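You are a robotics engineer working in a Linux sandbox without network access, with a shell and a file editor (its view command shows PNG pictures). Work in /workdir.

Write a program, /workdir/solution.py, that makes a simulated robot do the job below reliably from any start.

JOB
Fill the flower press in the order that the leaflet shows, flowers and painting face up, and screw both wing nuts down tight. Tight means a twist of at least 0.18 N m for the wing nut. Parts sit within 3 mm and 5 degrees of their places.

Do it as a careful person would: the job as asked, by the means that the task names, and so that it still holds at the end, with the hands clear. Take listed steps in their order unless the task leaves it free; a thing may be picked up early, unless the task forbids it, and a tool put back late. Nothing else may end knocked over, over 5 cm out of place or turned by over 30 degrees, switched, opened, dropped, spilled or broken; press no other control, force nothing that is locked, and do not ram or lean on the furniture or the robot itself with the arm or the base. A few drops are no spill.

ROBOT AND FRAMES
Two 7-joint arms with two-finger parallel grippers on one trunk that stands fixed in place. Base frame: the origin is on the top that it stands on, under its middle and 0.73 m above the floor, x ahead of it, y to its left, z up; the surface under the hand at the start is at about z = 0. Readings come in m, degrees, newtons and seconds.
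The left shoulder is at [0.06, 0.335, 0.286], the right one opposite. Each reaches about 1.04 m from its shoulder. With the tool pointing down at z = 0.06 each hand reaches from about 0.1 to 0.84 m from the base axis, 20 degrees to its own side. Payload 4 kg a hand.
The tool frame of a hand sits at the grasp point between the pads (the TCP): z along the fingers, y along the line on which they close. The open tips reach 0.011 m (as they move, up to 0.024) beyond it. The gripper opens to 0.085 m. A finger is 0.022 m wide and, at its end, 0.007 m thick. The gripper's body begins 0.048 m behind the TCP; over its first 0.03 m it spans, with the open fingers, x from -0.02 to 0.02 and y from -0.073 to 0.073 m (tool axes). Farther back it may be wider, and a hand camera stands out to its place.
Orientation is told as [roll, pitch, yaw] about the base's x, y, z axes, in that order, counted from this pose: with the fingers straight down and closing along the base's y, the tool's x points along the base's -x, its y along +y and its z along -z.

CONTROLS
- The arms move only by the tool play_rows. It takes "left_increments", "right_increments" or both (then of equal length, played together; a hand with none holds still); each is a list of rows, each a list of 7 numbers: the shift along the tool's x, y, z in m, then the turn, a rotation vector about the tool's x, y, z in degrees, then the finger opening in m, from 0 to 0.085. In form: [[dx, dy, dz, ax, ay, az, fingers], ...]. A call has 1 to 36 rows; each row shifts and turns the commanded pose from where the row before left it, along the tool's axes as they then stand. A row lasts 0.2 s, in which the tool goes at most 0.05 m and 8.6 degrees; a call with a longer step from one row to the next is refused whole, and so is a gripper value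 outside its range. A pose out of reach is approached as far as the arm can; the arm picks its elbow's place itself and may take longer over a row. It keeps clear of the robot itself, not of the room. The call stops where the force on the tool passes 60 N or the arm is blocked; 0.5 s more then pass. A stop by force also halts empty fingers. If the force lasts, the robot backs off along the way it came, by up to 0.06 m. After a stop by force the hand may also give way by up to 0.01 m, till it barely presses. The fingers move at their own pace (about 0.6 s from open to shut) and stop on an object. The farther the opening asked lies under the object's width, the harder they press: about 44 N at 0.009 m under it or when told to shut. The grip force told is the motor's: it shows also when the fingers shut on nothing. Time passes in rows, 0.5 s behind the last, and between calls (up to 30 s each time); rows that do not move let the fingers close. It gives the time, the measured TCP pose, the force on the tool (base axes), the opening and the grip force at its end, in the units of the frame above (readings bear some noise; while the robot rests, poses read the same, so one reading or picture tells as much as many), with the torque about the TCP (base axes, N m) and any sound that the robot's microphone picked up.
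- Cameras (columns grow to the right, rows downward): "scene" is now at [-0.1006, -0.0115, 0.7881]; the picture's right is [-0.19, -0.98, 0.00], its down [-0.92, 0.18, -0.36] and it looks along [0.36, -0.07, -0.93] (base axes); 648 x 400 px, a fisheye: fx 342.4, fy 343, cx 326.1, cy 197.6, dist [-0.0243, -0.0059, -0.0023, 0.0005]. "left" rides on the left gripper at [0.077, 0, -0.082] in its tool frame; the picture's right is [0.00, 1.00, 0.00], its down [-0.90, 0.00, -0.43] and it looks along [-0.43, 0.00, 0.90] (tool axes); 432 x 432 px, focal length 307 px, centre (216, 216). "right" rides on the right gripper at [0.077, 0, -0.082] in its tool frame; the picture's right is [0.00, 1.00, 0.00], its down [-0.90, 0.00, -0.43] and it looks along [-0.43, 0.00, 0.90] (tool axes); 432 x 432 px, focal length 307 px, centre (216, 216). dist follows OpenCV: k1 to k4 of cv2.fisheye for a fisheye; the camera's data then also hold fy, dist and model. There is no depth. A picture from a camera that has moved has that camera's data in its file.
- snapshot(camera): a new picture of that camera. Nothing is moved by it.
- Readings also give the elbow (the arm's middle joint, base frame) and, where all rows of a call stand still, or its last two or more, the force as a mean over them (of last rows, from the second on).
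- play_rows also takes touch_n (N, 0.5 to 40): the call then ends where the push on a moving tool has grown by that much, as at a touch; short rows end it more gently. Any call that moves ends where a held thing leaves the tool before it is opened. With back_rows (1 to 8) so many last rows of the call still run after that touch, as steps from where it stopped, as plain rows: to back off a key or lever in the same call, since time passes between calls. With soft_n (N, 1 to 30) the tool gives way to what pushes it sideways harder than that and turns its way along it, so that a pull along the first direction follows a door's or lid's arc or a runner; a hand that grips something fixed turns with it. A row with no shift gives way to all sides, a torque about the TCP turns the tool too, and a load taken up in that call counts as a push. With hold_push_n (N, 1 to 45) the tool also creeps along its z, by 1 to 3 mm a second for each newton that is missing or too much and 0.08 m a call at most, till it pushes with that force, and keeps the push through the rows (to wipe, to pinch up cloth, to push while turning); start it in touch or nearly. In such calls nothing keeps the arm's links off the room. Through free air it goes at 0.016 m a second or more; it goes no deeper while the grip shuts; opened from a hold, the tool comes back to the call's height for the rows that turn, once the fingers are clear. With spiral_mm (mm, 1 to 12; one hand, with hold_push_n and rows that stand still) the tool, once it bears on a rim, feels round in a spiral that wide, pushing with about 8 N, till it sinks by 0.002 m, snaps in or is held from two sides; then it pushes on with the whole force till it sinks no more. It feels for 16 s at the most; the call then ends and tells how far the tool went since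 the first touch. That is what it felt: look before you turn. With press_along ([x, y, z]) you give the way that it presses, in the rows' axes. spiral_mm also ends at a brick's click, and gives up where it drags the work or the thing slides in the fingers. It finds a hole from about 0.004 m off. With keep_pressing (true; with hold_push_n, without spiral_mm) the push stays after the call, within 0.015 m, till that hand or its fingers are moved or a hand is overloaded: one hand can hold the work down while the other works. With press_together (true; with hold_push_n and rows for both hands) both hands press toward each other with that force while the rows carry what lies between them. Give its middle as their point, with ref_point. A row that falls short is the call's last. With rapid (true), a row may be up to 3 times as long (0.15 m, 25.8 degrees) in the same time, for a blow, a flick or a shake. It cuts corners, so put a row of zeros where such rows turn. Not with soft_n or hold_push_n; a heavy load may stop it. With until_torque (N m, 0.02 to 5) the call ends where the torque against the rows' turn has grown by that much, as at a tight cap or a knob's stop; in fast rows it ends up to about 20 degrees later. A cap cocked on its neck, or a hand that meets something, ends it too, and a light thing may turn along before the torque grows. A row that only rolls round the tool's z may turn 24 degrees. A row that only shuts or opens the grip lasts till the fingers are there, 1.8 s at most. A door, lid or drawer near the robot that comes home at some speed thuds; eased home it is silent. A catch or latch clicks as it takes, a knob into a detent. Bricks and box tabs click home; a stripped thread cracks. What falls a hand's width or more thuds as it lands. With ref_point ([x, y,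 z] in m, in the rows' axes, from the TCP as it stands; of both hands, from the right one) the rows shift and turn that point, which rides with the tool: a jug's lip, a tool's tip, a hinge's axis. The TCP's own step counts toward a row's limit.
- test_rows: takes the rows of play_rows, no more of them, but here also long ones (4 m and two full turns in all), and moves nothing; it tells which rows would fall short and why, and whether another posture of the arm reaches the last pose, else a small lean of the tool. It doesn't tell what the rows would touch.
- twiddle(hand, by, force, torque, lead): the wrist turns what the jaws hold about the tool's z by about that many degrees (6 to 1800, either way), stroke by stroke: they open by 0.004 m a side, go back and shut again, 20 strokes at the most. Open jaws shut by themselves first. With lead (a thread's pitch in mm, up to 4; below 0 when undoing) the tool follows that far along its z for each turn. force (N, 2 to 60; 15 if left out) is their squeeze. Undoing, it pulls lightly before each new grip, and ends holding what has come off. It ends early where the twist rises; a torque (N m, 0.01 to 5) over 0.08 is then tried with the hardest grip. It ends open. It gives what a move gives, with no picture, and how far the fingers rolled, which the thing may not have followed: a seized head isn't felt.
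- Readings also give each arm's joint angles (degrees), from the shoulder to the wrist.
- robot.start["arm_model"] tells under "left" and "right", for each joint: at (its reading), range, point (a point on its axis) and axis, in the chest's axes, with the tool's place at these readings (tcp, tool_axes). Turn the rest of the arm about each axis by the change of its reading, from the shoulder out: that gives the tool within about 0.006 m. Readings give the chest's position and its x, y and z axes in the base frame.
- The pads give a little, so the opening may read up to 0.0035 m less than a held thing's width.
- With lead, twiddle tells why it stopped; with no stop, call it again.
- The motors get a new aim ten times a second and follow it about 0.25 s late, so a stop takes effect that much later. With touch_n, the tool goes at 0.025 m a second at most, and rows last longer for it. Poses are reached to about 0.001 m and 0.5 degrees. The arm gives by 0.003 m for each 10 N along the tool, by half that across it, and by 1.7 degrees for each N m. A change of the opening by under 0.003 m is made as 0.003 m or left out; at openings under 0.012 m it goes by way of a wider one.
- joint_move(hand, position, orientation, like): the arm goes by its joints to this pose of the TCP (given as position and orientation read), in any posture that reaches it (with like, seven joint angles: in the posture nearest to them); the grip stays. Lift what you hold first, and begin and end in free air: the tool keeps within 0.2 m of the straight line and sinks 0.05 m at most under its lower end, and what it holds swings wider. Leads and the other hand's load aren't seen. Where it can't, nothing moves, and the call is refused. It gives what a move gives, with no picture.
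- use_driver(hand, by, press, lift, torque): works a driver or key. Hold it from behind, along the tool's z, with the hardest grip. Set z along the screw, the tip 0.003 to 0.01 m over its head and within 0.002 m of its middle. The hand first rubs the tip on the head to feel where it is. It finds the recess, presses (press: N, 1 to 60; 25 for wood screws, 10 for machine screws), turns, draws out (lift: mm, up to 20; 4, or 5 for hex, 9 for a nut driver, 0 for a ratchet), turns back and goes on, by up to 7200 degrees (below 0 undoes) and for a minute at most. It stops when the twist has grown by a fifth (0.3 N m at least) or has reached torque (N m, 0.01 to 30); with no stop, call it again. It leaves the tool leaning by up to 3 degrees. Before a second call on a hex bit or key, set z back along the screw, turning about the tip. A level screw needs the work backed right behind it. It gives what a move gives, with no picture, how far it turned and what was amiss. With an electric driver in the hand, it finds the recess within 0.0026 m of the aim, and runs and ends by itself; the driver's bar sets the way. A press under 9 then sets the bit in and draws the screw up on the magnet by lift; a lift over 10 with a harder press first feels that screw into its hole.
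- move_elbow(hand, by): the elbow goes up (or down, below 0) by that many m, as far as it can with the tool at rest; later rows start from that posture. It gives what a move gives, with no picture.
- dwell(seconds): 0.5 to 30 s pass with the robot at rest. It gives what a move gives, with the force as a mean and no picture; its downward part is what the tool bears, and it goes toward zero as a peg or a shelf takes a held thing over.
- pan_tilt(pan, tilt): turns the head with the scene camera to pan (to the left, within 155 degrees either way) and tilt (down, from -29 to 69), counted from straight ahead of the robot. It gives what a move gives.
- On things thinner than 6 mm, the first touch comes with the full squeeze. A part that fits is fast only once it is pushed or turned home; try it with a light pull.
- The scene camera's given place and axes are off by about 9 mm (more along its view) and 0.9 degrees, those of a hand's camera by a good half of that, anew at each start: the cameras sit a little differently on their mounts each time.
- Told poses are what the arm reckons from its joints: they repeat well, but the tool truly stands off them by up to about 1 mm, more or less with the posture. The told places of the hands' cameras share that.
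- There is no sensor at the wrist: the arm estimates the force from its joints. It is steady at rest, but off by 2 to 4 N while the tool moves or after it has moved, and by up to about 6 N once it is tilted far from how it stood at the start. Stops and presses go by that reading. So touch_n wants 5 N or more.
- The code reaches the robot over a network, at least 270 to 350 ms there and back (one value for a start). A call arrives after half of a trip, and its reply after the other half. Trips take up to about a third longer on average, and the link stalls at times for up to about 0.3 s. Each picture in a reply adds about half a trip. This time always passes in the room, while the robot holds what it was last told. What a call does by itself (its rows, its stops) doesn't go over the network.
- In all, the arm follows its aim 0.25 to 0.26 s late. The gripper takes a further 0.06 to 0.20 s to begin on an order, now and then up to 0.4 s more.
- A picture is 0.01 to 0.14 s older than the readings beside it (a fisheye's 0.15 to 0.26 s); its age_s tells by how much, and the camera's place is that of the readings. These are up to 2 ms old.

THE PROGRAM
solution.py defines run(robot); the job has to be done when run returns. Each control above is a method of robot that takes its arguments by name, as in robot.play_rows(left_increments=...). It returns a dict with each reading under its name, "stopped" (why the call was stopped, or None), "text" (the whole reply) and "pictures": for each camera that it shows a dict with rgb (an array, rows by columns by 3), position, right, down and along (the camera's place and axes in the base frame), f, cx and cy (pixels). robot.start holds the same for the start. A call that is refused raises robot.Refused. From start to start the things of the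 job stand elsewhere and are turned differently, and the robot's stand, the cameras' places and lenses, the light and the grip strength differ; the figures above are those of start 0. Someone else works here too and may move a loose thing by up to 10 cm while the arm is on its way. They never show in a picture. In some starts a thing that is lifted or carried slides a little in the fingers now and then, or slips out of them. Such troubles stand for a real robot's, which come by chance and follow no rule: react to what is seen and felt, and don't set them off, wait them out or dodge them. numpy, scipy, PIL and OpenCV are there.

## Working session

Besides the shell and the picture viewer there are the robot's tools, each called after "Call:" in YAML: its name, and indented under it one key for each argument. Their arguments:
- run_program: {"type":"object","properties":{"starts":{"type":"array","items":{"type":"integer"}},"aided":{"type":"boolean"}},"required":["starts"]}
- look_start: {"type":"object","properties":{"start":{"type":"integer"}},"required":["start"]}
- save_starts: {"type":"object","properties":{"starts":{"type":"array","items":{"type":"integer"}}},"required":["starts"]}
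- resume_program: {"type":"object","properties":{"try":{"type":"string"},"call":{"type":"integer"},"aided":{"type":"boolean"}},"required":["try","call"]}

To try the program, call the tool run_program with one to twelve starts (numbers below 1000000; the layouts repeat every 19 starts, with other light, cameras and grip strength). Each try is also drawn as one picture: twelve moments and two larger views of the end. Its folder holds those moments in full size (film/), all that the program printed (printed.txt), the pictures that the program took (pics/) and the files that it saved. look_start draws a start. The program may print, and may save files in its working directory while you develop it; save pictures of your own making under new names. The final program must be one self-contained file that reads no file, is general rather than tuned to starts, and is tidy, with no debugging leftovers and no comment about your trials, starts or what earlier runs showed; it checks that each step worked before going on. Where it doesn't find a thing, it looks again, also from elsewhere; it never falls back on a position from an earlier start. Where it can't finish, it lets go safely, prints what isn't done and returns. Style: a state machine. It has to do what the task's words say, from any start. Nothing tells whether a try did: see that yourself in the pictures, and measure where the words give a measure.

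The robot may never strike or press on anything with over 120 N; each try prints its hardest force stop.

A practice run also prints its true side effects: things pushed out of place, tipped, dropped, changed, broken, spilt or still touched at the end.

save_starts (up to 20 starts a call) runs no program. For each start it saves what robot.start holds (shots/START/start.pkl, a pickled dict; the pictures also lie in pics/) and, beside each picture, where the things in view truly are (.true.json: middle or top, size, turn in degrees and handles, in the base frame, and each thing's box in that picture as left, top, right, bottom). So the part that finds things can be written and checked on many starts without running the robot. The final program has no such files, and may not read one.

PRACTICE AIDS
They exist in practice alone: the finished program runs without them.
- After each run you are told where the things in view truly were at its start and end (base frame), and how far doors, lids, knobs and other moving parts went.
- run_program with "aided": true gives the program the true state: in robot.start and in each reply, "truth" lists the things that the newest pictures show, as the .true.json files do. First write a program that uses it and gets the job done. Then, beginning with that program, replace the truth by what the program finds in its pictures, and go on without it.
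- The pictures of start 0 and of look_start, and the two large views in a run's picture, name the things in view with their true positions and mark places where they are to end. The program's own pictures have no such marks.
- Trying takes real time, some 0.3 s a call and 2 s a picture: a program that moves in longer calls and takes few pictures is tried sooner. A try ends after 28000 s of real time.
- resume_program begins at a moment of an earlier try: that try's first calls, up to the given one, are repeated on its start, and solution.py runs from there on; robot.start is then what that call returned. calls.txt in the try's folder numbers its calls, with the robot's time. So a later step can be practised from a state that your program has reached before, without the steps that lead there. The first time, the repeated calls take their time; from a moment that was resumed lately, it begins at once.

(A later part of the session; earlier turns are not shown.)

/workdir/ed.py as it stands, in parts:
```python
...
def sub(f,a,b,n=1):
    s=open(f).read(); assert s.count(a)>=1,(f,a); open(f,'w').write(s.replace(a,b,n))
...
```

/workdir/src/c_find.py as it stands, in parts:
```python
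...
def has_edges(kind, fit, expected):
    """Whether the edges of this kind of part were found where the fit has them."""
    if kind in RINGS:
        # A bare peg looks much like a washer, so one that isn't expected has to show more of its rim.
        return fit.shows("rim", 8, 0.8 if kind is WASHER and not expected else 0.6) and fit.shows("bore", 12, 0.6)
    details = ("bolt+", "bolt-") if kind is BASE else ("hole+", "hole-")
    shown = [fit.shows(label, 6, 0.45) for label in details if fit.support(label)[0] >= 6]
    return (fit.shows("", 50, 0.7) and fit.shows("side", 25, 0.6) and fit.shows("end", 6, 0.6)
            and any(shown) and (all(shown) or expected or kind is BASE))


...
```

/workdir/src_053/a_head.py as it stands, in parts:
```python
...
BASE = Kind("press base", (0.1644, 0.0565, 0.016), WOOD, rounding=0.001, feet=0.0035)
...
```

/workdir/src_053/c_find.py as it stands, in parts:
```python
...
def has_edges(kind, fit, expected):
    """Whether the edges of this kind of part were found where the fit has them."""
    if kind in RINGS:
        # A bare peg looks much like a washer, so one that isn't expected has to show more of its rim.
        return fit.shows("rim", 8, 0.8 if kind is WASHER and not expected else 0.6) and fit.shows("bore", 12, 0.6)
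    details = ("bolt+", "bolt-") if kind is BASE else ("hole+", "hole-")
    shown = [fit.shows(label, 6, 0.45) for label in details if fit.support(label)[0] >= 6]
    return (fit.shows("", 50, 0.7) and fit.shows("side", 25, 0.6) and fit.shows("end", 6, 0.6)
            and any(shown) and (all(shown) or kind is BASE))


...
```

```bash
cd /workdir && mkdir -p src_054x && cp src/*.py src_054x/ && cp src_053/*.py src/ && python - <<'E'
from ed import *
sub(C,"and any(shown) and (all(shown) or kind is BASE))","and any(shown) and (all(shown) or expected or kind is BASE))")
E
./build.sh; diff -r src src_053; cat src/a_head.py src/b_vision.py
```

```text
diff -r src/c_find.py src_053/c_find.py
94c94
<             and any(shown) and (all(shown) or expected or kind is BASE))
---
>             and any(shown) and (all(shown) or kind is BASE))
"""Fill the flower press in the leaflet's order and screw both wing nuts tight.

Parts are found by colour and size, then measured by fitting their outlines to the
hand cameras' pictures. Poses are 4x4 matrices in the base frame; lengths are in m.
A flat part's frame lies in the middle of its top face, x along it, z up.
"""
import copy
import itertools
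from contextlib import suppress
from dataclasses import dataclass

import cv2
import numpy as np
from scipy.optimize import least_squares, linear_sum_assignment
from scipy.spatial.transform import Rotation


# ---------------------------------------------------------------- the kit

@dataclass(frozen=True)
class Kind:
    name: str
    size: tuple             # length, width, height of the face
    tint: tuple             # log(red/green), log(blue/green), each less the table's
    mark: tuple = ()        # x and y span of a patch that has more paint than its opposite
    rounding: float = 0.0   # of its edges; a rounded board is measured by its silhouette
    feet: float = 0.0       # how far the silhouette ends above the table
    bore: float = 0.0043    # the radius of its holes


WOOD, STEEL = (0.50, -0.30), (0.27, 0.04)
BLOTTER = (0.150, 0.050, 0.003)
BLOOM = ((0.022, 0.040), (-0.012, 0.012))
DAISY = Kind("daisy blotter", BLOTTER, (0.04, 0.25), BLOOM)
FERN = Kind("fern blotter", BLOTTER, (0.50, 0.13), ((-0.032, -0.018), (0.008, 0.015)))
PANSY = Kind("pansy blotter", BLOTTER, (0.31, -0.38), BLOOM)
POPPY = Kind("poppy blotter", BLOTTER, (0.06, -0.18), BLOOM)
PAD = Kind("corrugated pad", (0.150, 0.050, 0.004), WOOD)
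TOP = Kind("top board", (0.164, 0.056, 0.011), WOOD, ((-0.035, 0.035), (-0.0215, -0.0185)))
BASE = Kind("press base", (0.1644, 0.0565, 0.016), WOOD, rounding=0.001, feet=0.0035)
BLOCK = Kind("peg block", (0.1044, 0.0403, 0.011), WOOD)
WASHER = Kind("washer", (0.023, 0.023, 0.002), STEEL, bore=0.0035)
NUT = Kind("wing nut", (0.0138, 0.033, 0.008), STEEL, bore=0.00375)     # its hub, and its wings along y
BLOTTERS = (DAISY, FERN, PANSY, POPPY)
SHEETS = (*BLOTTERS, PAD)
RINGS = (WASHER, NUT)

HOLE_X = 0.062
BOLT_RADIUS, BOLT_CHAMFER, BOLT_LENGTH = 0.003, 0.00085, 0.051
THREAD_PITCH = 0.001
NUT_SEAT = 0.0555           # the height of a nut's hub over the base when the thread takes it
REST_HEIGHT = 0.016         # the sheets lie this high on their drying rests
PEG_HEIGHT = 0.021          # and the washers and nuts on their pegs
BOLTS = (-HOLE_X, HOLE_X)
WING_CREST = ((0.008, 0.0055), (0.0095, 0.0085), (0.011, 0.0097), (0.0125, 0.01), (0.014, 0.0093))


# ---------------------------------------------------------------- poses

UP = np.array([0.0, 0.0, 1.0])


def pose(rotation=np.eye(3), position=(0, 0, 0)):
    matrix = np.eye(4)
    matrix[:3, :3], matrix[:3, 3] = rotation, position
    return matrix


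def shift(x=0.0, y=0.0, z=0.0):
    return pose(position=(x, y, z))


def turn(yaw=0.0, pitch=0.0, roll=0.0):
    return pose(Rotation.from_euler("xyz", [roll, pitch, yaw], degrees=True).as_matrix())


def nudged(frame, step):
    """The frame after a small shift and rotation vector (radians) in its own axes."""
    return frame @ pose(cv2.Rodrigues(np.array(step[3:6], float))[0], step[:3])


def step_between(start, end):
    relative = inverse(start) @ end
    return np.r_[relative[:3, 3], Rotation.from_matrix(relative[:3, :3]).as_rotvec()]


def inverse(frame):
    return pose(frame[:3, :3].T, -frame[:3, :3].T @ frame[:3, 3])


def apply(frame, points):
    return np.asarray(points, float) @ frame[:3, :3].T + frame[:3, 3]


def unit(vectors):
    return vectors / (np.linalg.norm(vectors, axis=-1, keepdims=True) + 1e-12)


def heading(frame):
    return np.degrees(np.arctan2(frame[1, 0], frame[0, 0]))


def slope(frame):
    return np.degrees(np.arccos(min(1.0, abs(frame[2, 2]))))


def levelled(frame):
    return shift(*frame[:3, 3]) @ turn(heading(frame))


def raised(frame, by):
    return shift(z=by) @ frame


def upright_at(place, frame):
    """The level frame that is turned like this one and stands at that x, y."""
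    return shift(*place[:2], frame[2, 3]) @ turn(heading(frame))


def at_height(frame, height):
    return raised(frame, height - frame[2, 3])


def same_way(frame, other):
    """The frame, turned half round if its x then points more like the other's."""
    return frame if frame[:3, 0] @ other[:3, 0] > 0 else frame @ turn(180)


def apart(first, second):
    """Level distance between two frames."""
    return np.linalg.norm(first[:2, 3] - second[:2, 3])


def grid(xs, ys, z=0.0):
    x, y = np.meshgrid(xs, ys)
    return np.dstack([x, y, np.full_like(x, z, dtype=float)])


def face_points(size, z=0.0):
    """Points all over a flat part's face, in its frame."""
    return grid(np.linspace(-0.5, 0.5, 21) * size[0], np.linspace(-0.5, 0.5, 8) * size[1], z).reshape(-1, 3)


@dataclass
class Box:
    frame: np.ndarray
    low: tuple
    high: tuple

    def corners(self):
        return apply(self.frame, list(itertools.product(*zip(self.low, self.high))))

    def covers(self, place):
        """Whether this x, y lies within the box, seen from above."""
        local = apply(inverse(self.frame), [*place[:2], self.frame[2, 3]])[:2]
        return bool(np.all((local > self.low[:2]) & (local < self.high[:2])))

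    def distance(self, points):
        local = apply(inverse(self.frame), points)
        return np.linalg.norm(local - np.clip(local, self.low, self.high), axis=-1).min()

    def hides(self, points, eye):
        to_box = inverse(self.frame)
        start = apply(to_box, points)
        way = apply(to_box, eye) - start + 1e-12
        first, second = (self.low - start) / way, (self.high - start) / way
        enter, leave = np.minimum(first, second).max(-1), np.maximum(first, second).min(-1)
        return (enter < leave) & (leave > 0) & (enter < 1)


def slab(frame, size, margin=0.0):
    """The box that a flat part fills, with a margin round its sides."""
    x, y = size[0] / 2 + margin, size[1] / 2 + margin
    return Box(frame, (-x, -y, -size[2]), (x, y, 0.0))


# ---------------------------------------------------------------- the gripper

TOOL_DOWN = pose(np.diag([-1.0, 1.0, -1.0]))
CAMERA_IN_TOOL = pose(Rotation.from_euler("ZXY", [90, -25.48, 0], degrees=True).as_matrix(),
                      (0.077, 0.0, -0.0815))
FINGER_HALF_WIDTH = 0.011
WIDE_OPEN = 0.085


def tip_reach(opening):
    """How far the fingertips stand beyond the TCP."""
    return np.interp(opening, [0.0, 0.015, 0.03, 0.04, 0.05, 0.06, 0.072, 0.085],
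                     [0.0239, 0.0242, 0.0235, 0.0225, 0.0211, 0.0188, 0.0155, 0.0109])


def finger_boxes(tool, opening):
    """Generous boxes round the pads, the finger links and the gripper's body."""
    tip, inner = tip_reach(opening), opening / 2
    boxes = [Box(tool, (-0.022, -0.075, -0.09), (0.022, 0.075, -0.046))]
    for side in (tool, tool @ turn(180)):
        boxes += [Box(side, (-0.0125, inner - 0.0008, -0.05), (0.0125, inner + 0.010, tip + 0.001)),
                  Box(side, (-0.015, inner, -0.05), (0.015, inner + 0.019, tip - 0.014)),
                  Box(side, (-0.021, inner - 0.003, -0.06), (0.021, inner + 0.04, tip - 0.038))]
    return boxes


def hand_boxes(tool, opening):
    """The fingers, the gripper's body, the camera and the wrist."""
    return finger_boxes(tool, opening) + [Box(tool, (0.0, -0.025, -0.115), (0.1, 0.025, -0.068)),
                                          Box(tool, (-0.045, -0.045, -0.3), (0.045, 0.045, -0.085))]

# ---------------------------------------------------------------- pictures

def log_colour(rgb):
    logs = np.log(np.maximum(rgb, 0) + 4.0)
    green = logs[..., 1]
    return np.stack([logs[..., 0] - green, logs[..., 2] - green, green], -1)


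class View:
    """A picture, the camera that took it and what is known to stand in its way."""

    def __init__(self, picture, mount=np.zeros(7), opening=None, table=None):
        self.image = np.asarray(picture["rgb"], np.float32)
        axes = np.stack([picture["right"], picture["down"], picture["along"]], 1)
        self.told = pose(Rotation.from_matrix(axes).as_matrix(), picture["position"])
        self.told_focal = np.array([picture["f"], picture.get("fy", picture["f"])])
        self.centre = np.array([picture["cx"], picture["cy"]])
        self.fisheye = picture.get("dist")
        self.remount(mount)
        self.tool = self.told @ inverse(CAMERA_IN_TOOL)
        self.blinds = [] if opening is None else finger_boxes(self.tool, opening)
        self.table = self.table_colour() if table is None else table

    def remount(self, mount):
        """Corrects the told camera: shift, rotation vector and change of focal length."""
        self.camera = nudged(self.told, mount)
        self.eye = self.camera[:3, 3]
        self.focal = self.told_focal * (1 + mount[6])

    def moved_to(self, tool, opening):
        """What a hand's camera would have in view from there."""
        view = copy.copy(self)
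        view.camera = tool @ inverse(self.tool) @ self.camera
        view.eye, view.tool, view.blinds = view.camera[:3, 3], tool, finger_boxes(tool, opening)
        return view

    def table_colour(self):
        colours = log_colour(self.image[::3, ::3]).reshape(-1, 3)
        green = (colours[:, 0] < -0.06) & (colours[:, 1] < 0.05) & (colours[:, 2] > 4.0)
        return np.median(colours[green] if green.any() else colours, 0)

    def project(self, points):
        local = (points - self.eye) @ self.camera[:3, :3]
        across, depth = local[..., :2], np.maximum(local[..., 2:], 1e-4)
        if self.fisheye is None:
            return self.centre + self.focal * across / depth
        angle = np.arctan2(np.linalg.norm(across, axis=-1, keepdims=True), depth)
        angle = angle * (1 + sum(k * angle ** (2 * i + 2) for i, k in enumerate(self.fisheye)))
        return self.centre + self.focal * angle * unit(across)

    def sample(self, pixels):
        flat = np.clip(pixels, -9, 9999).astype(np.float32).reshape(pixels.shape[0], -1, 2)
        colours = cv2.remap(self.image, flat, None, cv2.INTER_CUBIC, borderMode=cv2.BORDER_REPLICATE)
        return colours.reshape(*pixels.shape[:-1], 3)

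    def colours(self, points):
        """Tint and log brightness at these points, against the table's."""
        return log_colour(self.sample(self.project(points))) - self.table

    def sees(self, points, blinds=(), border=3):
        pixels = self.project(points)
        limit = np.array(self.image.shape[1::-1]) - 1 - border
        seen = ((pixels > border) & (pixels < limit)).all(-1)
        for box in (*self.blinds, *blinds):
            seen[seen] = ~box.hides(points[seen], self.eye)
        return seen


def likeness(colours, tint, spread=0.11):
    """1 where the colours have this tint, falling to 0 away from it."""
    off = (colours[..., :2] - tint) / [spread, 1.3 * spread]
    return 1 / (1 + (off ** 2).sum(-1) ** 3)


# ---------------------------------------------------------------- outlines

FACE_EDGE, WOOD_EDGE, METAL_EDGE, RIM_EDGE = range(4)


@dataclass
class Outline:
    """Points on a part's edges, in its frame. The points of one edge share a label."""
    point: np.ndarray
    tangent: np.ndarray
    outward: np.ndarray
    style: np.ndarray
    label: np.ndarray

    @staticmethod
    def of(point, tangent, outward, style, label):
        spread = lambda value: np.broadcast_to(np.asarray(value, float), point.shape)
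        return Outline(point, spread(tangent), spread(outward),
                       np.full(len(point), style), np.full(len(point), label, "U8"))

    @staticmethod
    def join(outlines):
        return Outline(*map(np.concatenate, zip(*(vars(each).values() for each in outlines))))

    def only(self, chosen):
        return Outline(*(values[chosen] for values in vars(self).values()))


def sign_of(number):
    return "-" if number < 0 else "+"


def line_edge(start, end, spacing, outward, style, label, eye=None, radius=0.0):
    """A straight edge; with a radius, the silhouette of a rod round it."""
    start, end = np.asarray(start, float), np.asarray(end, float)
    points = np.linspace(start, end, max(2, int(np.linalg.norm(end - start) / spacing) + 1))
    if radius:
        normal = unit(np.cross(end - start, eye - start))
        outward = normal * np.sign(normal @ outward)
        points = points + radius * outward
    return Outline.of(points, unit(end - start), outward, style, label)


def circle_edge(centre, radius, style, label, hole=False, angles=np.arange(0, 360, 15)):
    angles = np.radians(angles)
    radial = np.stack([np.cos(angles), np.sin(angles), 0 * angles], 1)
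    return Outline.of(centre + radius * radial, np.cross(UP, radial), -radial if hole else radial,
                      style, label)


def slab_outline(kind, eye):
    """The rim of a sheet's face, or the silhouette of a board."""
    half, rounding = np.array([*kind.size[:2], 0]) / 2, kind.rounding
    edges = []
    for axis, sign in itertools.product((0, 1), (-1, 1)):
        outward, along = sign * np.eye(3)[axis], np.eye(3)[1 - axis]
        middle = outward * (half[axis] - rounding) - UP * rounding
        if kind.rounding and eye @ outward > half[axis]:
            middle[2] = rounding + kind.feet - kind.size[2]
        reach = along * (half[1 - axis] - 0.004)
        edges.append(line_edge(middle - reach, middle + reach, 0.003, outward,
                               WOOD_EDGE if kind.rounding else FACE_EDGE,
                               ("end", "side")[axis] + sign_of(sign), eye, rounding))
    return edges


def bolt_outline(x, bottom, eye):
    """The silhouette of the bolt at x on the base, from the height bottom up."""
    label, shoulder = "bolt" + sign_of(x), BOLT_LENGTH - BOLT_CHAMFER
    away = np.array([x - eye[0], -eye[1], 0.0])
    edges = [line_edge((x, 0, bottom), (x, 0, shoulder - 0.0005), 0.0015, side * np.cross(UP, away),
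                       METAL_EDGE, label, eye, BOLT_RADIUS) for side in (-1, 1)]
    angles = np.arange(-75, 76, 15)
    steep = np.linalg.norm(away) * np.cos(np.radians(angles)) < eye[2] - BOLT_LENGTH
    angles = angles + np.degrees(np.arctan2(away[1], away[0]))
    return edges + [
        circle_edge((x, 0, shoulder), BOLT_RADIUS, METAL_EDGE, label, angles=angles[steep]),
        circle_edge((x, 0, BOLT_LENGTH), BOLT_RADIUS - BOLT_CHAMFER, METAL_EDGE, label,
                    angles=angles[~steep])]


def bolt_boxes(base):
    reach = BOLT_RADIUS + 0.0008
    return [Box(base, (x - reach, -reach, 0), (x + reach, reach, BOLT_LENGTH + 0.0008))
            for x in BOLTS]


def press_model(stack=0.0, bare=BOLTS):
    """The base's silhouette and its bare bolts, under a stack of this height."""
    blinds = bolt_boxes(np.eye(4)) + [slab(shift(x, 0, BOLT_LENGTH + 0.01), (0.034, 0.034, 0.022))
                                      for x in BOLTS if x not in bare]
    if stack:
        blinds.append(slab(shift(z=stack), (*PAD.size[:2], stack), 0.0015))
    if stack > 0.035:
        blinds.append(slab(shift(z=stack), TOP.size, 0.0015))

    def model(eye):
        outline = Outline.join(slab_outline(BASE, eye))
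        outline = outline.only(~np.any([box.hides(outline.point, eye) for box in blinds], 0))
        return Outline.join([outline] + [edge for x in bare for edge in bolt_outline(x, stack + 0.004, eye)])
    return model


def board_outline(eye):
    """The rim of the top board on the press, but for the edges that have the stack behind them."""
    return Outline.join([edge for edge in slab_outline(TOP, eye) if (eye - edge.point[0]) @ edge.outward[0] < 0])


def part_model(kind):
    """Gives the edges of a part that an eye (in the part's frame) can see."""
    def ring(eye):
        angles = np.arange(0, 360, 10)
        outline = Outline.join([circle_edge((0, 0, 0), kind.size[0] / 2, FACE_EDGE, "rim", angles=angles),
                                circle_edge((0, 0, 0), kind.bore, FACE_EDGE, "bore", hole=True)])
        wings = [Box(side, low, high) for side in (turn(90), turn(270)) if kind is NUT
                 for low, high in (((0.0055, -0.002, -0.001), (0.0165, 0.002, 0.004)),
                                   ((0.008, -0.002, 0.004), (0.0165, 0.002, 0.01)))]
        return outline.only(~np.any([box.hides(outline.point, eye) for box in wings], 0)) if wings else outline

    def layer(eye):
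        return Outline.join(slab_outline(kind, eye) + [
            circle_edge((x, 0, 0), kind.bore, FACE_EDGE, "hole" + sign_of(x), hole=True) for x in BOLTS])

    return {BASE: press_model(), WASHER: ring, NUT: ring}.get(kind, layer)


# ---------------------------------------------------------------- fitting outlines

@dataclass
class Match:
    """Where the points of an outline were found in a view."""
    view: View
    outline: Outline
    pixel: np.ndarray
    normal: np.ndarray
    found: np.ndarray

    def misses(self, frame):
        """Pixels between each projected point and the edge found for it."""
        projected = self.view.project(apply(frame, self.outline.point))
        return ((projected - self.pixel) * self.normal).sum(1)


def match_edges(view, model, frame, reach, blinds=()):
    """Searches across each visible edge point, reach pixels to either side."""
    outline = model(apply(inverse(frame), view.eye))
    outline = outline.only(view.sees(apply(frame, outline.point), blinds, border=4))
    if not len(outline.point):
        return None
    pixel = view.project(apply(frame, outline.point))
    along = unit(view.project(apply(frame, outline.point + 1e-4 * outline.tangent)) - pixel)
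    normal = along[:, ::-1] * [1, -1]
    outward = view.project(apply(frame, outline.point + 1e-4 * outline.outward)) - pixel
    normal *= np.sign((outward * normal).sum(1, keepdims=True))

    offsets = np.arange(-reach - 1, reach + 1.01, 0.5)
    profile = view.sample(pixel[:, None, None] + offsets[:, None, None] * normal[:, None, None]
                          + np.array([[-0.8], [0.0], [0.8]]) * along[:, None, None]).mean(2)
    change = np.linalg.norm(profile[:, 2:] - profile[:, :-2], axis=2)
    redness = 250 * (profile[..., 0] - profile[..., 1]) / (profile[..., 0] + profile[..., 1] + 30)
    wooden = outline.style == WOOD_EDGE
    change[wooden] = (redness[:, :-2] - redness[:, 2:])[wooden]

    middle = change[:, 1:-1]
    peaks = ((middle >= change[:, :-2]) & (middle > change[:, 2:])
             & (middle > np.maximum(4.0, 0.4 * middle.max(1, keepdims=True))))
    best = (peaks * middle * np.exp(-0.5 * (offsets[2:-2] / reach) ** 2)).argmax(1)
    if reach < 4:
        # Of edges close together, a face ends at the innermost and metal at the outermost.
        best = np.where(outline.style == FACE_EDGE, peaks.argmax(1), best)
        best = np.where(outline.style == METAL_EDGE,
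                        peaks.shape[1] - 1 - peaks[:, ::-1].argmax(1), best)
    before, at, after = (change[np.arange(len(best)), best + i] for i in range(3))
    offset = offsets[best + 2] + np.clip(
        0.25 * (before - after) / np.minimum(before - 2 * at + after, -1e-6), -0.5, 0.5)
    return Match(view, outline, pixel + offset[:, None] * normal, normal, peaks.any(1))


@dataclass
class Fit:
    frame: np.ndarray
    matches: list

    def hits(self, match):
        return match.found & (abs(match.misses(self.frame)) < 0.9)

    def support(self, label=""):
        """How many points of these edges are in view, and the share of them that was found."""
        hits = [hit for match in self.matches
                for hit in self.hits(match)[np.char.startswith(match.outline.label, label)]]
        return len(hits), (np.mean(hits) if hits else 0.0)

    def shows(self, label, points=8, share=0.5):
        count, found = self.support(label)
        return count >= points and found >= share


def play(across, height, tilt, yaw):
    """How far a pose may be off its guess: m across and in height, degrees of tilt and yaw."""
    return np.r_[across, across, height, np.radians([tilt, tilt, yaw])]


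def fit_outline(views, model, guess, slack, reaches=(9, 6, 3.5, 2.5, 2), blinds=(), start=None):
    """The pose near guess at which the model's edges lie on those of the pictures."""
    frame, matches = guess if start is None else start, []
    for reach in reaches:
        matches = [match for view in views
                   if (match := match_edges(view, model, frame, reach, blinds))]
        if not matches:
            break
        found = np.concatenate([match.found for match in matches])
        misses = lambda at: np.concatenate([match.misses(at) for match in matches])[found]
        slopes = np.stack([misses(nudged(frame, 1e-5 * axis)) - misses(frame)
                           for axis in np.eye(6)], 1) / 1e-5
        scale = 0.25 * reach
        for _ in range(4):
            miss = misses(frame)
            weighted = slopes.T / (1 + (miss / scale) ** 2) / (2 * scale) ** 2
            pull = weighted @ miss + step_between(guess, frame) / slack ** 2
            frame = nudged(frame, -np.linalg.solve(weighted @ slopes + np.diag(slack ** -2.0), pull))
    return Fit(frame, matches)
```

```bash
cd /workdir && cat src/c_calib.py src/c_find.py src/c_leaflet.py
```

```text
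# ---------------------------------------------------------------- calibrating a hand camera

MOUNT_SLACK = np.r_[[0.005] * 3, np.radians([0.8] * 3), 0.003]


def adjust_mount(mount, frames, sightings):
    """The camera mount at which all sightings of some level sheets agree.

    A sighting is (index into frames, Match, which of its points count).
    Gives the mount, the sheets' frames and the median miss in pixels.
    """
    def placed(values):
        return [nudged(frame, [x, y, z, 0, 0, yaw])
                for frame, (x, y, z, yaw) in zip(frames, values[7:].reshape(-1, 4))]

    def misses(values):
        sheets, parts = placed(values), []
        for index, match, counted in sightings:
            match.view.remount(values[:7])
            parts.append(match.misses(sheets[index])[counted])
        return np.concatenate(parts)

    slack = np.r_[MOUNT_SLACK, np.tile([0.02, 0.02, 0.0002, 0.1], len(frames))]
    values = np.r_[mount, np.zeros(4 * len(frames))]
    for scale in (4.0, 1.0, 0.35):
        def residuals(values):
            miss = misses(values) / scale
            return np.r_[0.3 * np.sign(miss) * np.sqrt(np.log1p(miss ** 2)), values / slack]
        values = least_squares(residuals, values, x_scale=slack, max_nfev=10).x
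    return values[:7], placed(values), np.median(np.abs(misses(values)))


def calibrate(views, blinds):
    """Finds a hand camera's mount from views of the sheets that lie on their rest.

    Gives the mount and the sheets as (kind, frame), or None if the views don't agree.
    """
    # The sheets seem to lie as much too high as the camera stands lower than it is told.
    floors = REST_HEIGHT + np.array([0, 0.011, -0.011, 0.022, -0.02])
    spotted = [(view, kind, levelled(fit.frame)) for view, kind in itertools.product(views, SHEETS)
               for fit in spot_parts(view, kind, blinds, list(floors))]
    kinds, frames, seen = [], [], []
    for view, kind, frame in spotted:
        if abs(frame[2, 3] - np.median([other[2, 3] for _, _, other in spotted])) > 0.008:
            continue
        known = [i for i, other in enumerate(frames) if kinds[i] is kind and apart(frame, other) < 0.035]
        if not known:
            kinds.append(kind)
            frames.append(frame)
        index = known[0] if known else len(frames) - 1
        seen.append((index, view, same_way(frame, frames[index])))
    if len({view for _, view, _ in seen}) < 4 or len(seen) < 8:
        return None
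    mount = np.zeros(7)
    for _ in range(2):
        fits = [(index, fit_outline([view], part_model(kinds[index]), guess, play(0.003, 0.003, 0.4, 1),
                                    (4, 2.5, 2), blinds)) for index, view, guess in seen]
        sightings = [(index, match, fit.hits(match)) for index, fit in fits for match in fit.matches
                     if fit.shows("", share=0.8)]
        if len(sightings) < 8:
            return None
        resting = [at_height(frame, REST_HEIGHT + kind.size[2]) for kind, frame in zip(kinds, frames)]
        mount, frames, miss = adjust_mount(mount, resting, sightings)
        for view in views:
            view.remount(mount)
        seen = [(index, view, frames[index]) for index, view, _ in seen]
    return (mount, list(zip(kinds, frames))) if miss < 0.4 else None


# ---------------------------------------------------------------- finding parts

WORK_AREA = ((0.02, 0.62), (-0.82, 0.92))
CELL, FINE_CELL = 0.0025, 0.0007
ALL_FLOORS = (0.0, 0.011, 0.02, 0.032, 0.044, 0.055, 0.067)


def patch_scores(layers, size):
    """How well a patch of this size stands out on all four sides, at each cell.

    The layers are likeness, likeness weighted by brightness, and being in view.
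    """
    length, width = (2 * int(round(side / CELL / 2 - 0.7)) + 1 for side in size[:2])
    mean = lambda window: cv2.blur(layers, window, borderType=cv2.BORDER_CONSTANT)
    inside = mean((length, width))
    in_view = np.maximum(inside[..., 2], 1e-3)
    level = np.maximum(inside[..., 1], 1e-3) / in_view
    contrasts = []
    for strip, away, axis in ((mean((length, 2)), width // 2 + 3, 0), (mean((2, width)), length // 2 + 3, 1)):
        for outside in (np.roll(strip, -away, axis), np.roll(strip, away - 1, axis)):
            contrast = 1 - outside[..., 1] / np.maximum(outside[..., 2], 1e-3) / level
            contrasts.append(np.where(outside[..., 2] > 0.3, contrast, 0.3))
    contrast = (np.min(contrasts, 0) + np.mean(contrasts, 0)) / 2
    return inside[..., 0] / np.sqrt(in_view) * contrast * (in_view > 0.55)


def candidates(view, kind, height, blinds=(), least=0.25):
    """Level poses at which a patch of this kind's tint and size stands out, best first."""
    points = grid(*(np.arange(*span, CELL) for span in WORK_AREA), height)
    seen = view.sees(points, blinds)
    colours = view.colours(points)
    member = likeness(colours, kind.tint) * seen
    rows, columns = np.nonzero(cv2.blur(member, (9, 9)) > 0.5)
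    if not len(rows):
        return []
    layers = np.dstack([member, member * np.exp(2 * colours[..., 2]), seen]).astype(np.float32)
    middle = np.array([columns.min() + columns.max(), rows.min() + rows.max()]) / 2
    side = int(np.hypot(np.ptp(columns), np.ptp(rows))) + 50
    found = []
    for yaw in range(0, 180, 5):
        axes = turn(yaw)[:2, :2]
        to_grid = np.c_[axes, middle - axes @ [side / 2, side / 2]]
        score = patch_scores(cv2.warpAffine(layers, to_grid, (side, side),
                                            flags=cv2.INTER_LINEAR | cv2.WARP_INVERSE_MAP), kind.size)
        for row, column in np.argwhere((score > least) & (score == cv2.dilate(score, np.ones((15, 15))))):
            x, y = points[0, 0, :2] + CELL * (to_grid @ [column, row, 1])
            found.append((score[row, column], x, y, yaw))
    best = []
    for _, x, y, yaw in sorted(found, reverse=True):
        if not any(slab(other, kind.size, 0.012).covers((x, y)) for other in best):
            best.append(shift(x, y, height) @ turn(yaw))
    return best


def painted_share(view, frame, kind, xs, ys, blinds=()):
    """The share of a patch of the face that lacks the kind's tint; nan where it is out of view."""
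    points = apply(frame, grid(np.linspace(*xs, 24), np.linspace(*ys, 12)))
    seen = view.sees(points, blinds)
    if seen.mean() < 0.4:
        return np.nan
    return 1 - likeness(view.colours(points), kind.tint, 0.15)[seen].mean()


def head_first(view, frame, kind):
    """The frame with x towards the head of the picture on the face, or None if none shows."""
    ways = (frame, frame @ turn(180))
    shares = [painted_share(view, way, kind, *kind.mark) for way in ways]
    return ways[int(np.argmax(shares))] if abs(shares[0] - shares[1]) > 0.12 else None


def along_wings(view, frame):
    """A nut's frame with y along its wings, and how clearly their crests stand out."""
    yaws = np.arange(-90, 90, 3)
    crest = np.array([[aside, side * r, z] for aside in (0, -0.003, 0.003)
                      for r, z in WING_CREST for side in (-1, 1)])
    on, *beside = np.split(view.colours(np.array([apply(frame @ turn(yaw), crest) for yaw in yaws])), 3, axis=1)
    contrast = np.min([np.tanh(np.linalg.norm((on - off) * [3, 3, 1.5], axis=2)) for off in beside], 0)
    steel = likeness(on, STEEL, 0.17) - sum(likeness(off, STEEL, 0.17) for off in beside) / 4
    score = (contrast + steel).mean(1) / 2
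    score = sum(weight * np.roll(score, by) for by, weight in enumerate((1, 2, 3, 2, 1), -2)) / 9
    return frame @ turn(yaws[score.argmax()]), score.max()


def has_edges(kind, fit, expected):
    """Whether the edges of this kind of part were found where the fit has them."""
    if kind in RINGS:
        # A bare peg looks much like a washer, so one that isn't expected has to show more of its rim.
        return fit.shows("rim", 8, 0.8 if kind is WASHER and not expected else 0.6) and fit.shows("bore", 12, 0.6)
    details = ("bolt+", "bolt-") if kind is BASE else ("hole+", "hole-")
    shown = [fit.shows(label, 6, 0.45) for label in details if fit.support(label)[0] >= 6]
    return (fit.shows("", 50, 0.7) and fit.shows("side", 25, 0.6) and fit.shows("end", 6, 0.6)
            and any(shown) and (all(shown) or expected or kind is BASE))


def shows_held(kind, fit):
    """Whether enough of a part in the fingers was found to tell how it sits."""
    if kind in RINGS:
        return fit.shows("", 24, 0.55) and fit.shows("rim", 6, 0.4)
    return fit.shows("", 40, 0.65) and (fit.shows("hole", 12, 0.45) or fit.shows("end", 6, 0.6))


def shows_press(fit):
    return fit.shows("", 50, 0.65) and sum(fit.shows(label, 15) for label in ("side", "bolt+", "bolt-")) > 1


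def has_colours(kind, view, frame, blinds=()):
    """Whether the face at this frame has this kind's tint, and as much paint as it should."""
    if kind in RINGS:
        face = circle_edge((0, 0, 0), (kind.bore + kind.size[0] / 2) / 2, FACE_EDGE, "").point
        red, blue, light = np.median(view.colours(apply(frame, face)[None])[0], 0)
        grey, mirrors_the_hand = 0.06 < red < 0.45 and -0.14 < blue < 0.3, light < -0.55
        return grey or mirrors_the_hand or not has_fallen(kind, frame)
    length, width = 0.45 * kind.size[0], 0.42 * kind.size[1]
    painted = painted_share(view, frame, kind, (-length, length), (-width, width), blinds)
    return (0.08 < painted < 0.55) if kind is TOP else painted < (0.25 if kind is PAD else 0.65)


def usual_floor(kind):
    """The height of what a loose part of this kind is laid out on."""
    return PEG_HEIGHT if kind in RINGS else REST_HEIGHT if kind in SHEETS else 0.0


def has_fallen(kind, part):
    return abs(part[2, 3] - kind.size[2] - usual_floor(kind)) > 0.004 or slope(part) > 3


def along_sight(view, frame, height):
    """The frame, shifted along the camera's line of sight to this height."""
    sight = frame[:3, 3] - view.eye
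    return pose(frame[:3, :3], view.eye + sight * (height - view.eye[2]) / sight[2])


def measure_part(views, kind, guess, blinds=(), expected=False):
    """The fit of a loose part that lies near guess, level if that fits, or None."""
    attempts, reaches = (play(0.01, 0.004, 0.3, 5), play(0.015, 0.015, 10, 6)), (9, 6, 3.5, 2.5, 2)
    on_peg = kind in RINGS and not has_fallen(kind, guess)
    if kind in RINGS:
        attempts = (play(0.003, 0.0004 if on_peg else 0.006, 0.3, 0.3), play(0.003, 0.006, 10, 0.3))
        reaches = (5, 3, 2, 2)
    for slack in attempts:
        fit = fit_outline(views, part_model(kind), guess, slack, reaches, blinds)
        if (has_edges(kind, fit, expected) and has_colours(kind, views[0], fit.frame, blinds)
                and -0.008 < fit.frame[2, 3] - kind.size[2] < 0.075):
            if on_peg and len(views) == 1 and -0.004 < fit.frame[2, 3] - guess[2, 3] < 0.01 and slope(fit.frame) < 8:
                # Glare makes a ring look larger, and so nearer, than it is.
                fit.frame = levelled(along_sight(views[0], fit.frame, guess[2, 3]))
            if kind is NUT:
                fit.frame, clearness = along_wings(views[0], fit.frame)
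                return fit if clearness > 0.45 else None
            return fit
    return None


def triangulate(views, kind, frame, blinds=()):
    """The fit of a part that the first view shows at this frame, though at no sure height, or None."""
    guesses = [along_sight(views[0], frame, floor + kind.size[2]) for floor in np.arange(0, 0.072, 0.005)]
    fits = [fit for guess in guesses if (fit := measure_part(views, kind, guess, blinds))]
    return max(fits, key=lambda fit: fit.support()[1] - slope(fit.frame) / 50, default=None)


def lies_on_press(view, kind, place, press):
    """Whether a layer or washer is seen at its place on the press."""
    if kind is WASHER:
        model, edge = part_model(kind), "rim"
    else:
        model, edge = lambda eye: Outline.join(slab_outline(kind, eye)), "side"
    fit = fit_outline([view], model, place, play(0.001, 0.0004, 0.15, 0.7), (4, 2.5, 2), bolt_boxes(press))
    return (fit.shows(edge, 12, 0.5) and apart(fit.frame, place) < 0.004
            and (kind is WASHER or has_colours(kind, view, fit.frame)))


def measure_board(views, guesses):
    """The level frame of the top board on the press, near one of these guesses, or None."""
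    fits = [fit_outline(views, board_outline, guess, play(0.005, 0.001, 0.3, 3)) for guess in guesses]
    fits = [fit for fit in fits if fit.shows("side", 14, 0.7) and fit.shows("", 14, 0.7)]
    return levelled(max(fits, key=lambda fit: np.prod(fit.support())).frame) if fits else None


def measure_nut(views, guess):
    """The x, y of a nut that sits on a bolt near guess, or None. Opposite views cancel each other's error."""
    places = []
    for view in views:
        fits = [fit_outline([view], part_model(NUT), guess, play(0.003, 0.0002, 0.3, 0.3), (6, 4, 2.5, 2),
                            start=guess @ shift(x, y)) for x, y in itertools.product((-0.003, 0, 0.003), repeat=2)]
        fit = max(fits, key=lambda fit: fit.support()[1])
        if fit.shows("rim", 10, 0.6) and fit.shows("bore", 10, 0.6):
            places.append(fit.frame[:2, 3])
    return np.mean(places, 0) if places else None


def measure_bolt(views, foot, stack):
    """The frame of the foot of a bare bolt that stands near this one, or None."""
    def model(eye):
        face = circle_edge((0, 0, BOLT_LENGTH), BOLT_RADIUS - BOLT_CHAMFER, FACE_EDGE, "face")
        return Outline.join([face, *bolt_outline(0, stack + 0.006, eye)[:3]])

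    fits = [fit_outline(views, model, foot, play(0.002, 0.0015, 0.05, 0.05), (2.5, 2, 2), start=foot @ shift(x, y))
            for x, y in itertools.product(np.linspace(-0.003, 0.003, 7), (-0.001, 0, 0.001))]
    fit = max(fits, key=lambda fit: fit.support("face")[1] + fit.support()[1])
    return fit.frame if fit.shows("", 25, 0.5) else None


def ring_candidates(view, kind, height, blinds=()):
    """Level poses at which the picture has edges like this kind of ring's two circles, best first."""
    rays = unit((grid((0, view.image.shape[1]), (0, view.image.shape[0]))[..., :2].reshape(4, 2) - view.centre)
                / view.focal @ view.camera[:3, :2].T + view.camera[:3, 2])
    corners = view.eye[:2] + rays[:, :2] * ((height - view.eye[2]) / np.minimum(rays[:, 2:], -0.6))
    points = grid(*(np.arange(low, high, FINE_CELL) for low, high in zip(corners.min(0), corners.max(0))), height)
    colours = cv2.GaussianBlur(view.colours(points) * np.float32([2, 2, 1]), (0, 0), 0.7)
    along_y, along_x = np.gradient(colours, axis=(0, 1))
    strength = (along_x ** 2 + along_y ** 2).sum(-1) + 0.03 ** 2
    seen = view.sees(points, blinds)
    edges = (along_x ** 2 - along_y ** 2, 2 * along_x * along_y)
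    offsets = grid(*[np.arange(-20, 21) * FINE_CELL] * 2)
    radii, angles = np.linalg.norm(offsets, axis=-1), 2 * np.arctan2(offsets[..., 1], offsets[..., 0])
    circles = [np.exp(-((radii - radius) / FINE_CELL) ** 2) for radius in (kind.bore, kind.size[0] / 2)]
    weights = 0.3 * circles[0] / circles[0].sum() + 0.7 * circles[1] / circles[1].sum()
    score = sum(cv2.filter2D(edge.sum(-1) / strength * seen, -1, weights * wave(angles))
                for edge, wave in zip(edges, (np.cos, np.sin)))
    peaks = (score > 0.42) & (score == cv2.dilate(score, np.ones((15, 15))))
    return [shift(*point) for point in points[peaks][np.argsort(-score[peaks])[:4]]]


def spot_parts(view, kind, blinds=(), floors=None):
    """Fits of the loose parts of this kind in the view, on floors of these heights or the usual one."""
    search = ring_candidates if kind in RINGS else candidates
    guesses = [guess for floor in floors or [usual_floor(kind)]
               for guess in search(view, kind, floor + kind.size[2], blinds)]
    fits = []
    for guess in guesses:
        fit = None if any(apart(guess, other.frame) < 0.012 for other in fits) else measure_part(
            [view], kind, guess, blinds)
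        if fit and all(apart(fit.frame, other.frame) > 0.02 for other in fits):
            fits.append(fit)
    return fits


def spot_press(view, top, stack, bare, blinds=()):
    """The base's frame under a stack of this height with this kind of part on top, or None."""
    for guess in candidates(view, top, BASE.size[2] + stack, blinds):
        if top is TOP:
            board = measure_board([view], [guess])
            if board is not None:
                return raised(board, -stack)
        else:
            fit = fit_outline([view], press_model(stack, bare), raised(guess, -stack), play(0.01, 0.002, 0.3, 5))
            if shows_press(fit):
                return fit.frame
    return None


def table_room(views, press):
    """Gives a function that tells how far some points keep from whatever isn't bare table or behind this box."""
    points = grid(*(np.arange(*span, CELL) for span in WORK_AREA))
    shown = np.array([view.sees(points, [press]) for view in views])
    green = np.array([likeness(view.colours(points), (0, 0)) > 0.5 for view in views])
    bare = (shown & green).any(0) | (~shown.any(0) & np.any([view.sees(points) for view in views], 0))
    without_specks = cv2.morphologyEx(bare.astype(np.uint8), cv2.MORPH_CLOSE, np.ones((4, 4)))
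    distances = CELL * cv2.distanceTransform(without_specks, cv2.DIST_L2, 3)

    def room(places):
        columns, rows = np.round((places[:, :2] - points[0, 0, :2]) / CELL).astype(int).T
        return distances[rows.clip(0, len(distances) - 1), columns.clip(0, distances.shape[1] - 1)].min()
    return room


def likely_places(view, kind, blinds=()):
    """Rough poses of this kind of part in a picture from afar, the likeliest first."""
    places = candidates(view, kind, usual_floor(kind) + kind.size[2], blinds, least=0.3 if kind in BLOTTERS else 0.5)
    if kind in (TOP, BASE, PAD):
        painted = lambda place: painted_share(view, place, kind, (-0.04, 0.04), (-0.018, 0.018)) > 0.1
        places = [place for place in places if painted(place) == (kind is TOP)]
    return places[:4]


# ---------------------------------------------------------------- the leaflet

PAPER = (0.27, 0.04)
LEAFLET_WIDTH, LEAFLET_LENGTH, LEAFLET_SLOPE = 0.42, 0.304, 60.5


def find_leaflet(view):
    """The frame of the leaflet's face, or None: in the middle of its foot, x up the page."""
    points = grid(np.arange(0.35, 0.68, 0.003), np.arange(-0.7, 0.7, 0.003))
    paper = (likeness(view.colours(points), PAPER) > 0.5) & view.sees(points)
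    feet = []
    for contour in cv2.findContours(paper.astype(np.uint8), cv2.RETR_EXTERNAL, cv2.CHAIN_APPROX_SIMPLE)[0]:
        columns, rows = cv2.approxPolyDP(cv2.convexHull(contour), 3, True)[:, 0].T
        corners = points[rows, columns]
        for first, second in zip(corners, np.roll(corners, 1, 0)):
            along, middle = (second - first) * np.sign(second[1] - first[1]), (first + second) / 2
            if abs(np.linalg.norm(along) - LEAFLET_WIDTH) < 0.035 and middle[0] < 0.65:
                yaw = np.degrees(np.arctan2(-along[0], along[1]))
                feet.append(shift(*middle) @ turn(yaw, -LEAFLET_SLOPE))
    feet = [foot for foot in feet if abs(heading(foot)) < 35]
    if not feet:
        return None
    foot = min(feet, key=lambda frame: abs(frame[1, 3]))
    corners = grid([0, LEAFLET_LENGTH], [-LEAFLET_WIDTH / 2, LEAFLET_WIDTH / 2]).reshape(4, 3)[[0, 1, 3, 2]]
    outline = Outline.join([line_edge(first, second, 0.006, first + second - 2 * corners.mean(0), RIM_EDGE, "rim")
                            for first, second in zip(corners, np.roll(corners, 1, 0))])
    fit = fit_outline([view], lambda eye: outline, foot, play(0.006, 0.002, 1.5, 1.5), (4, 3, 2))
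    return fit.frame


def read_order(view, leaflet):
    """The layers in the leaflet's order, or None where its panels can't be made out.

    Panel 1 shows the base; each later one shows the next layer hovering over the press.
    """
    layers = [*BLOTTERS, PAD, PAD, PAD, PAD]
    shares = np.zeros((len(layers), len(layers)))
    for step in range(len(layers)):
        row, column = divmod(step + 1, 5)
        middle = leaflet @ shift(0.234 - 0.085 * row, 0.163 - 0.0815 * column) @ turn(-10)
        points = apply(middle, grid(np.linspace(-0.009, 0.009, 10), np.linspace(-0.028, 0.028, 24)))
        colours = view.colours(points)
        shares[step] = [likeness(colours, kind.tint).mean() for kind in layers]
    steps, chosen = linear_sum_assignment(-shares)
    if shares[steps, chosen].min() < 0.15:
        return None
    return [layers[index] for index in chosen] + [TOP]
```

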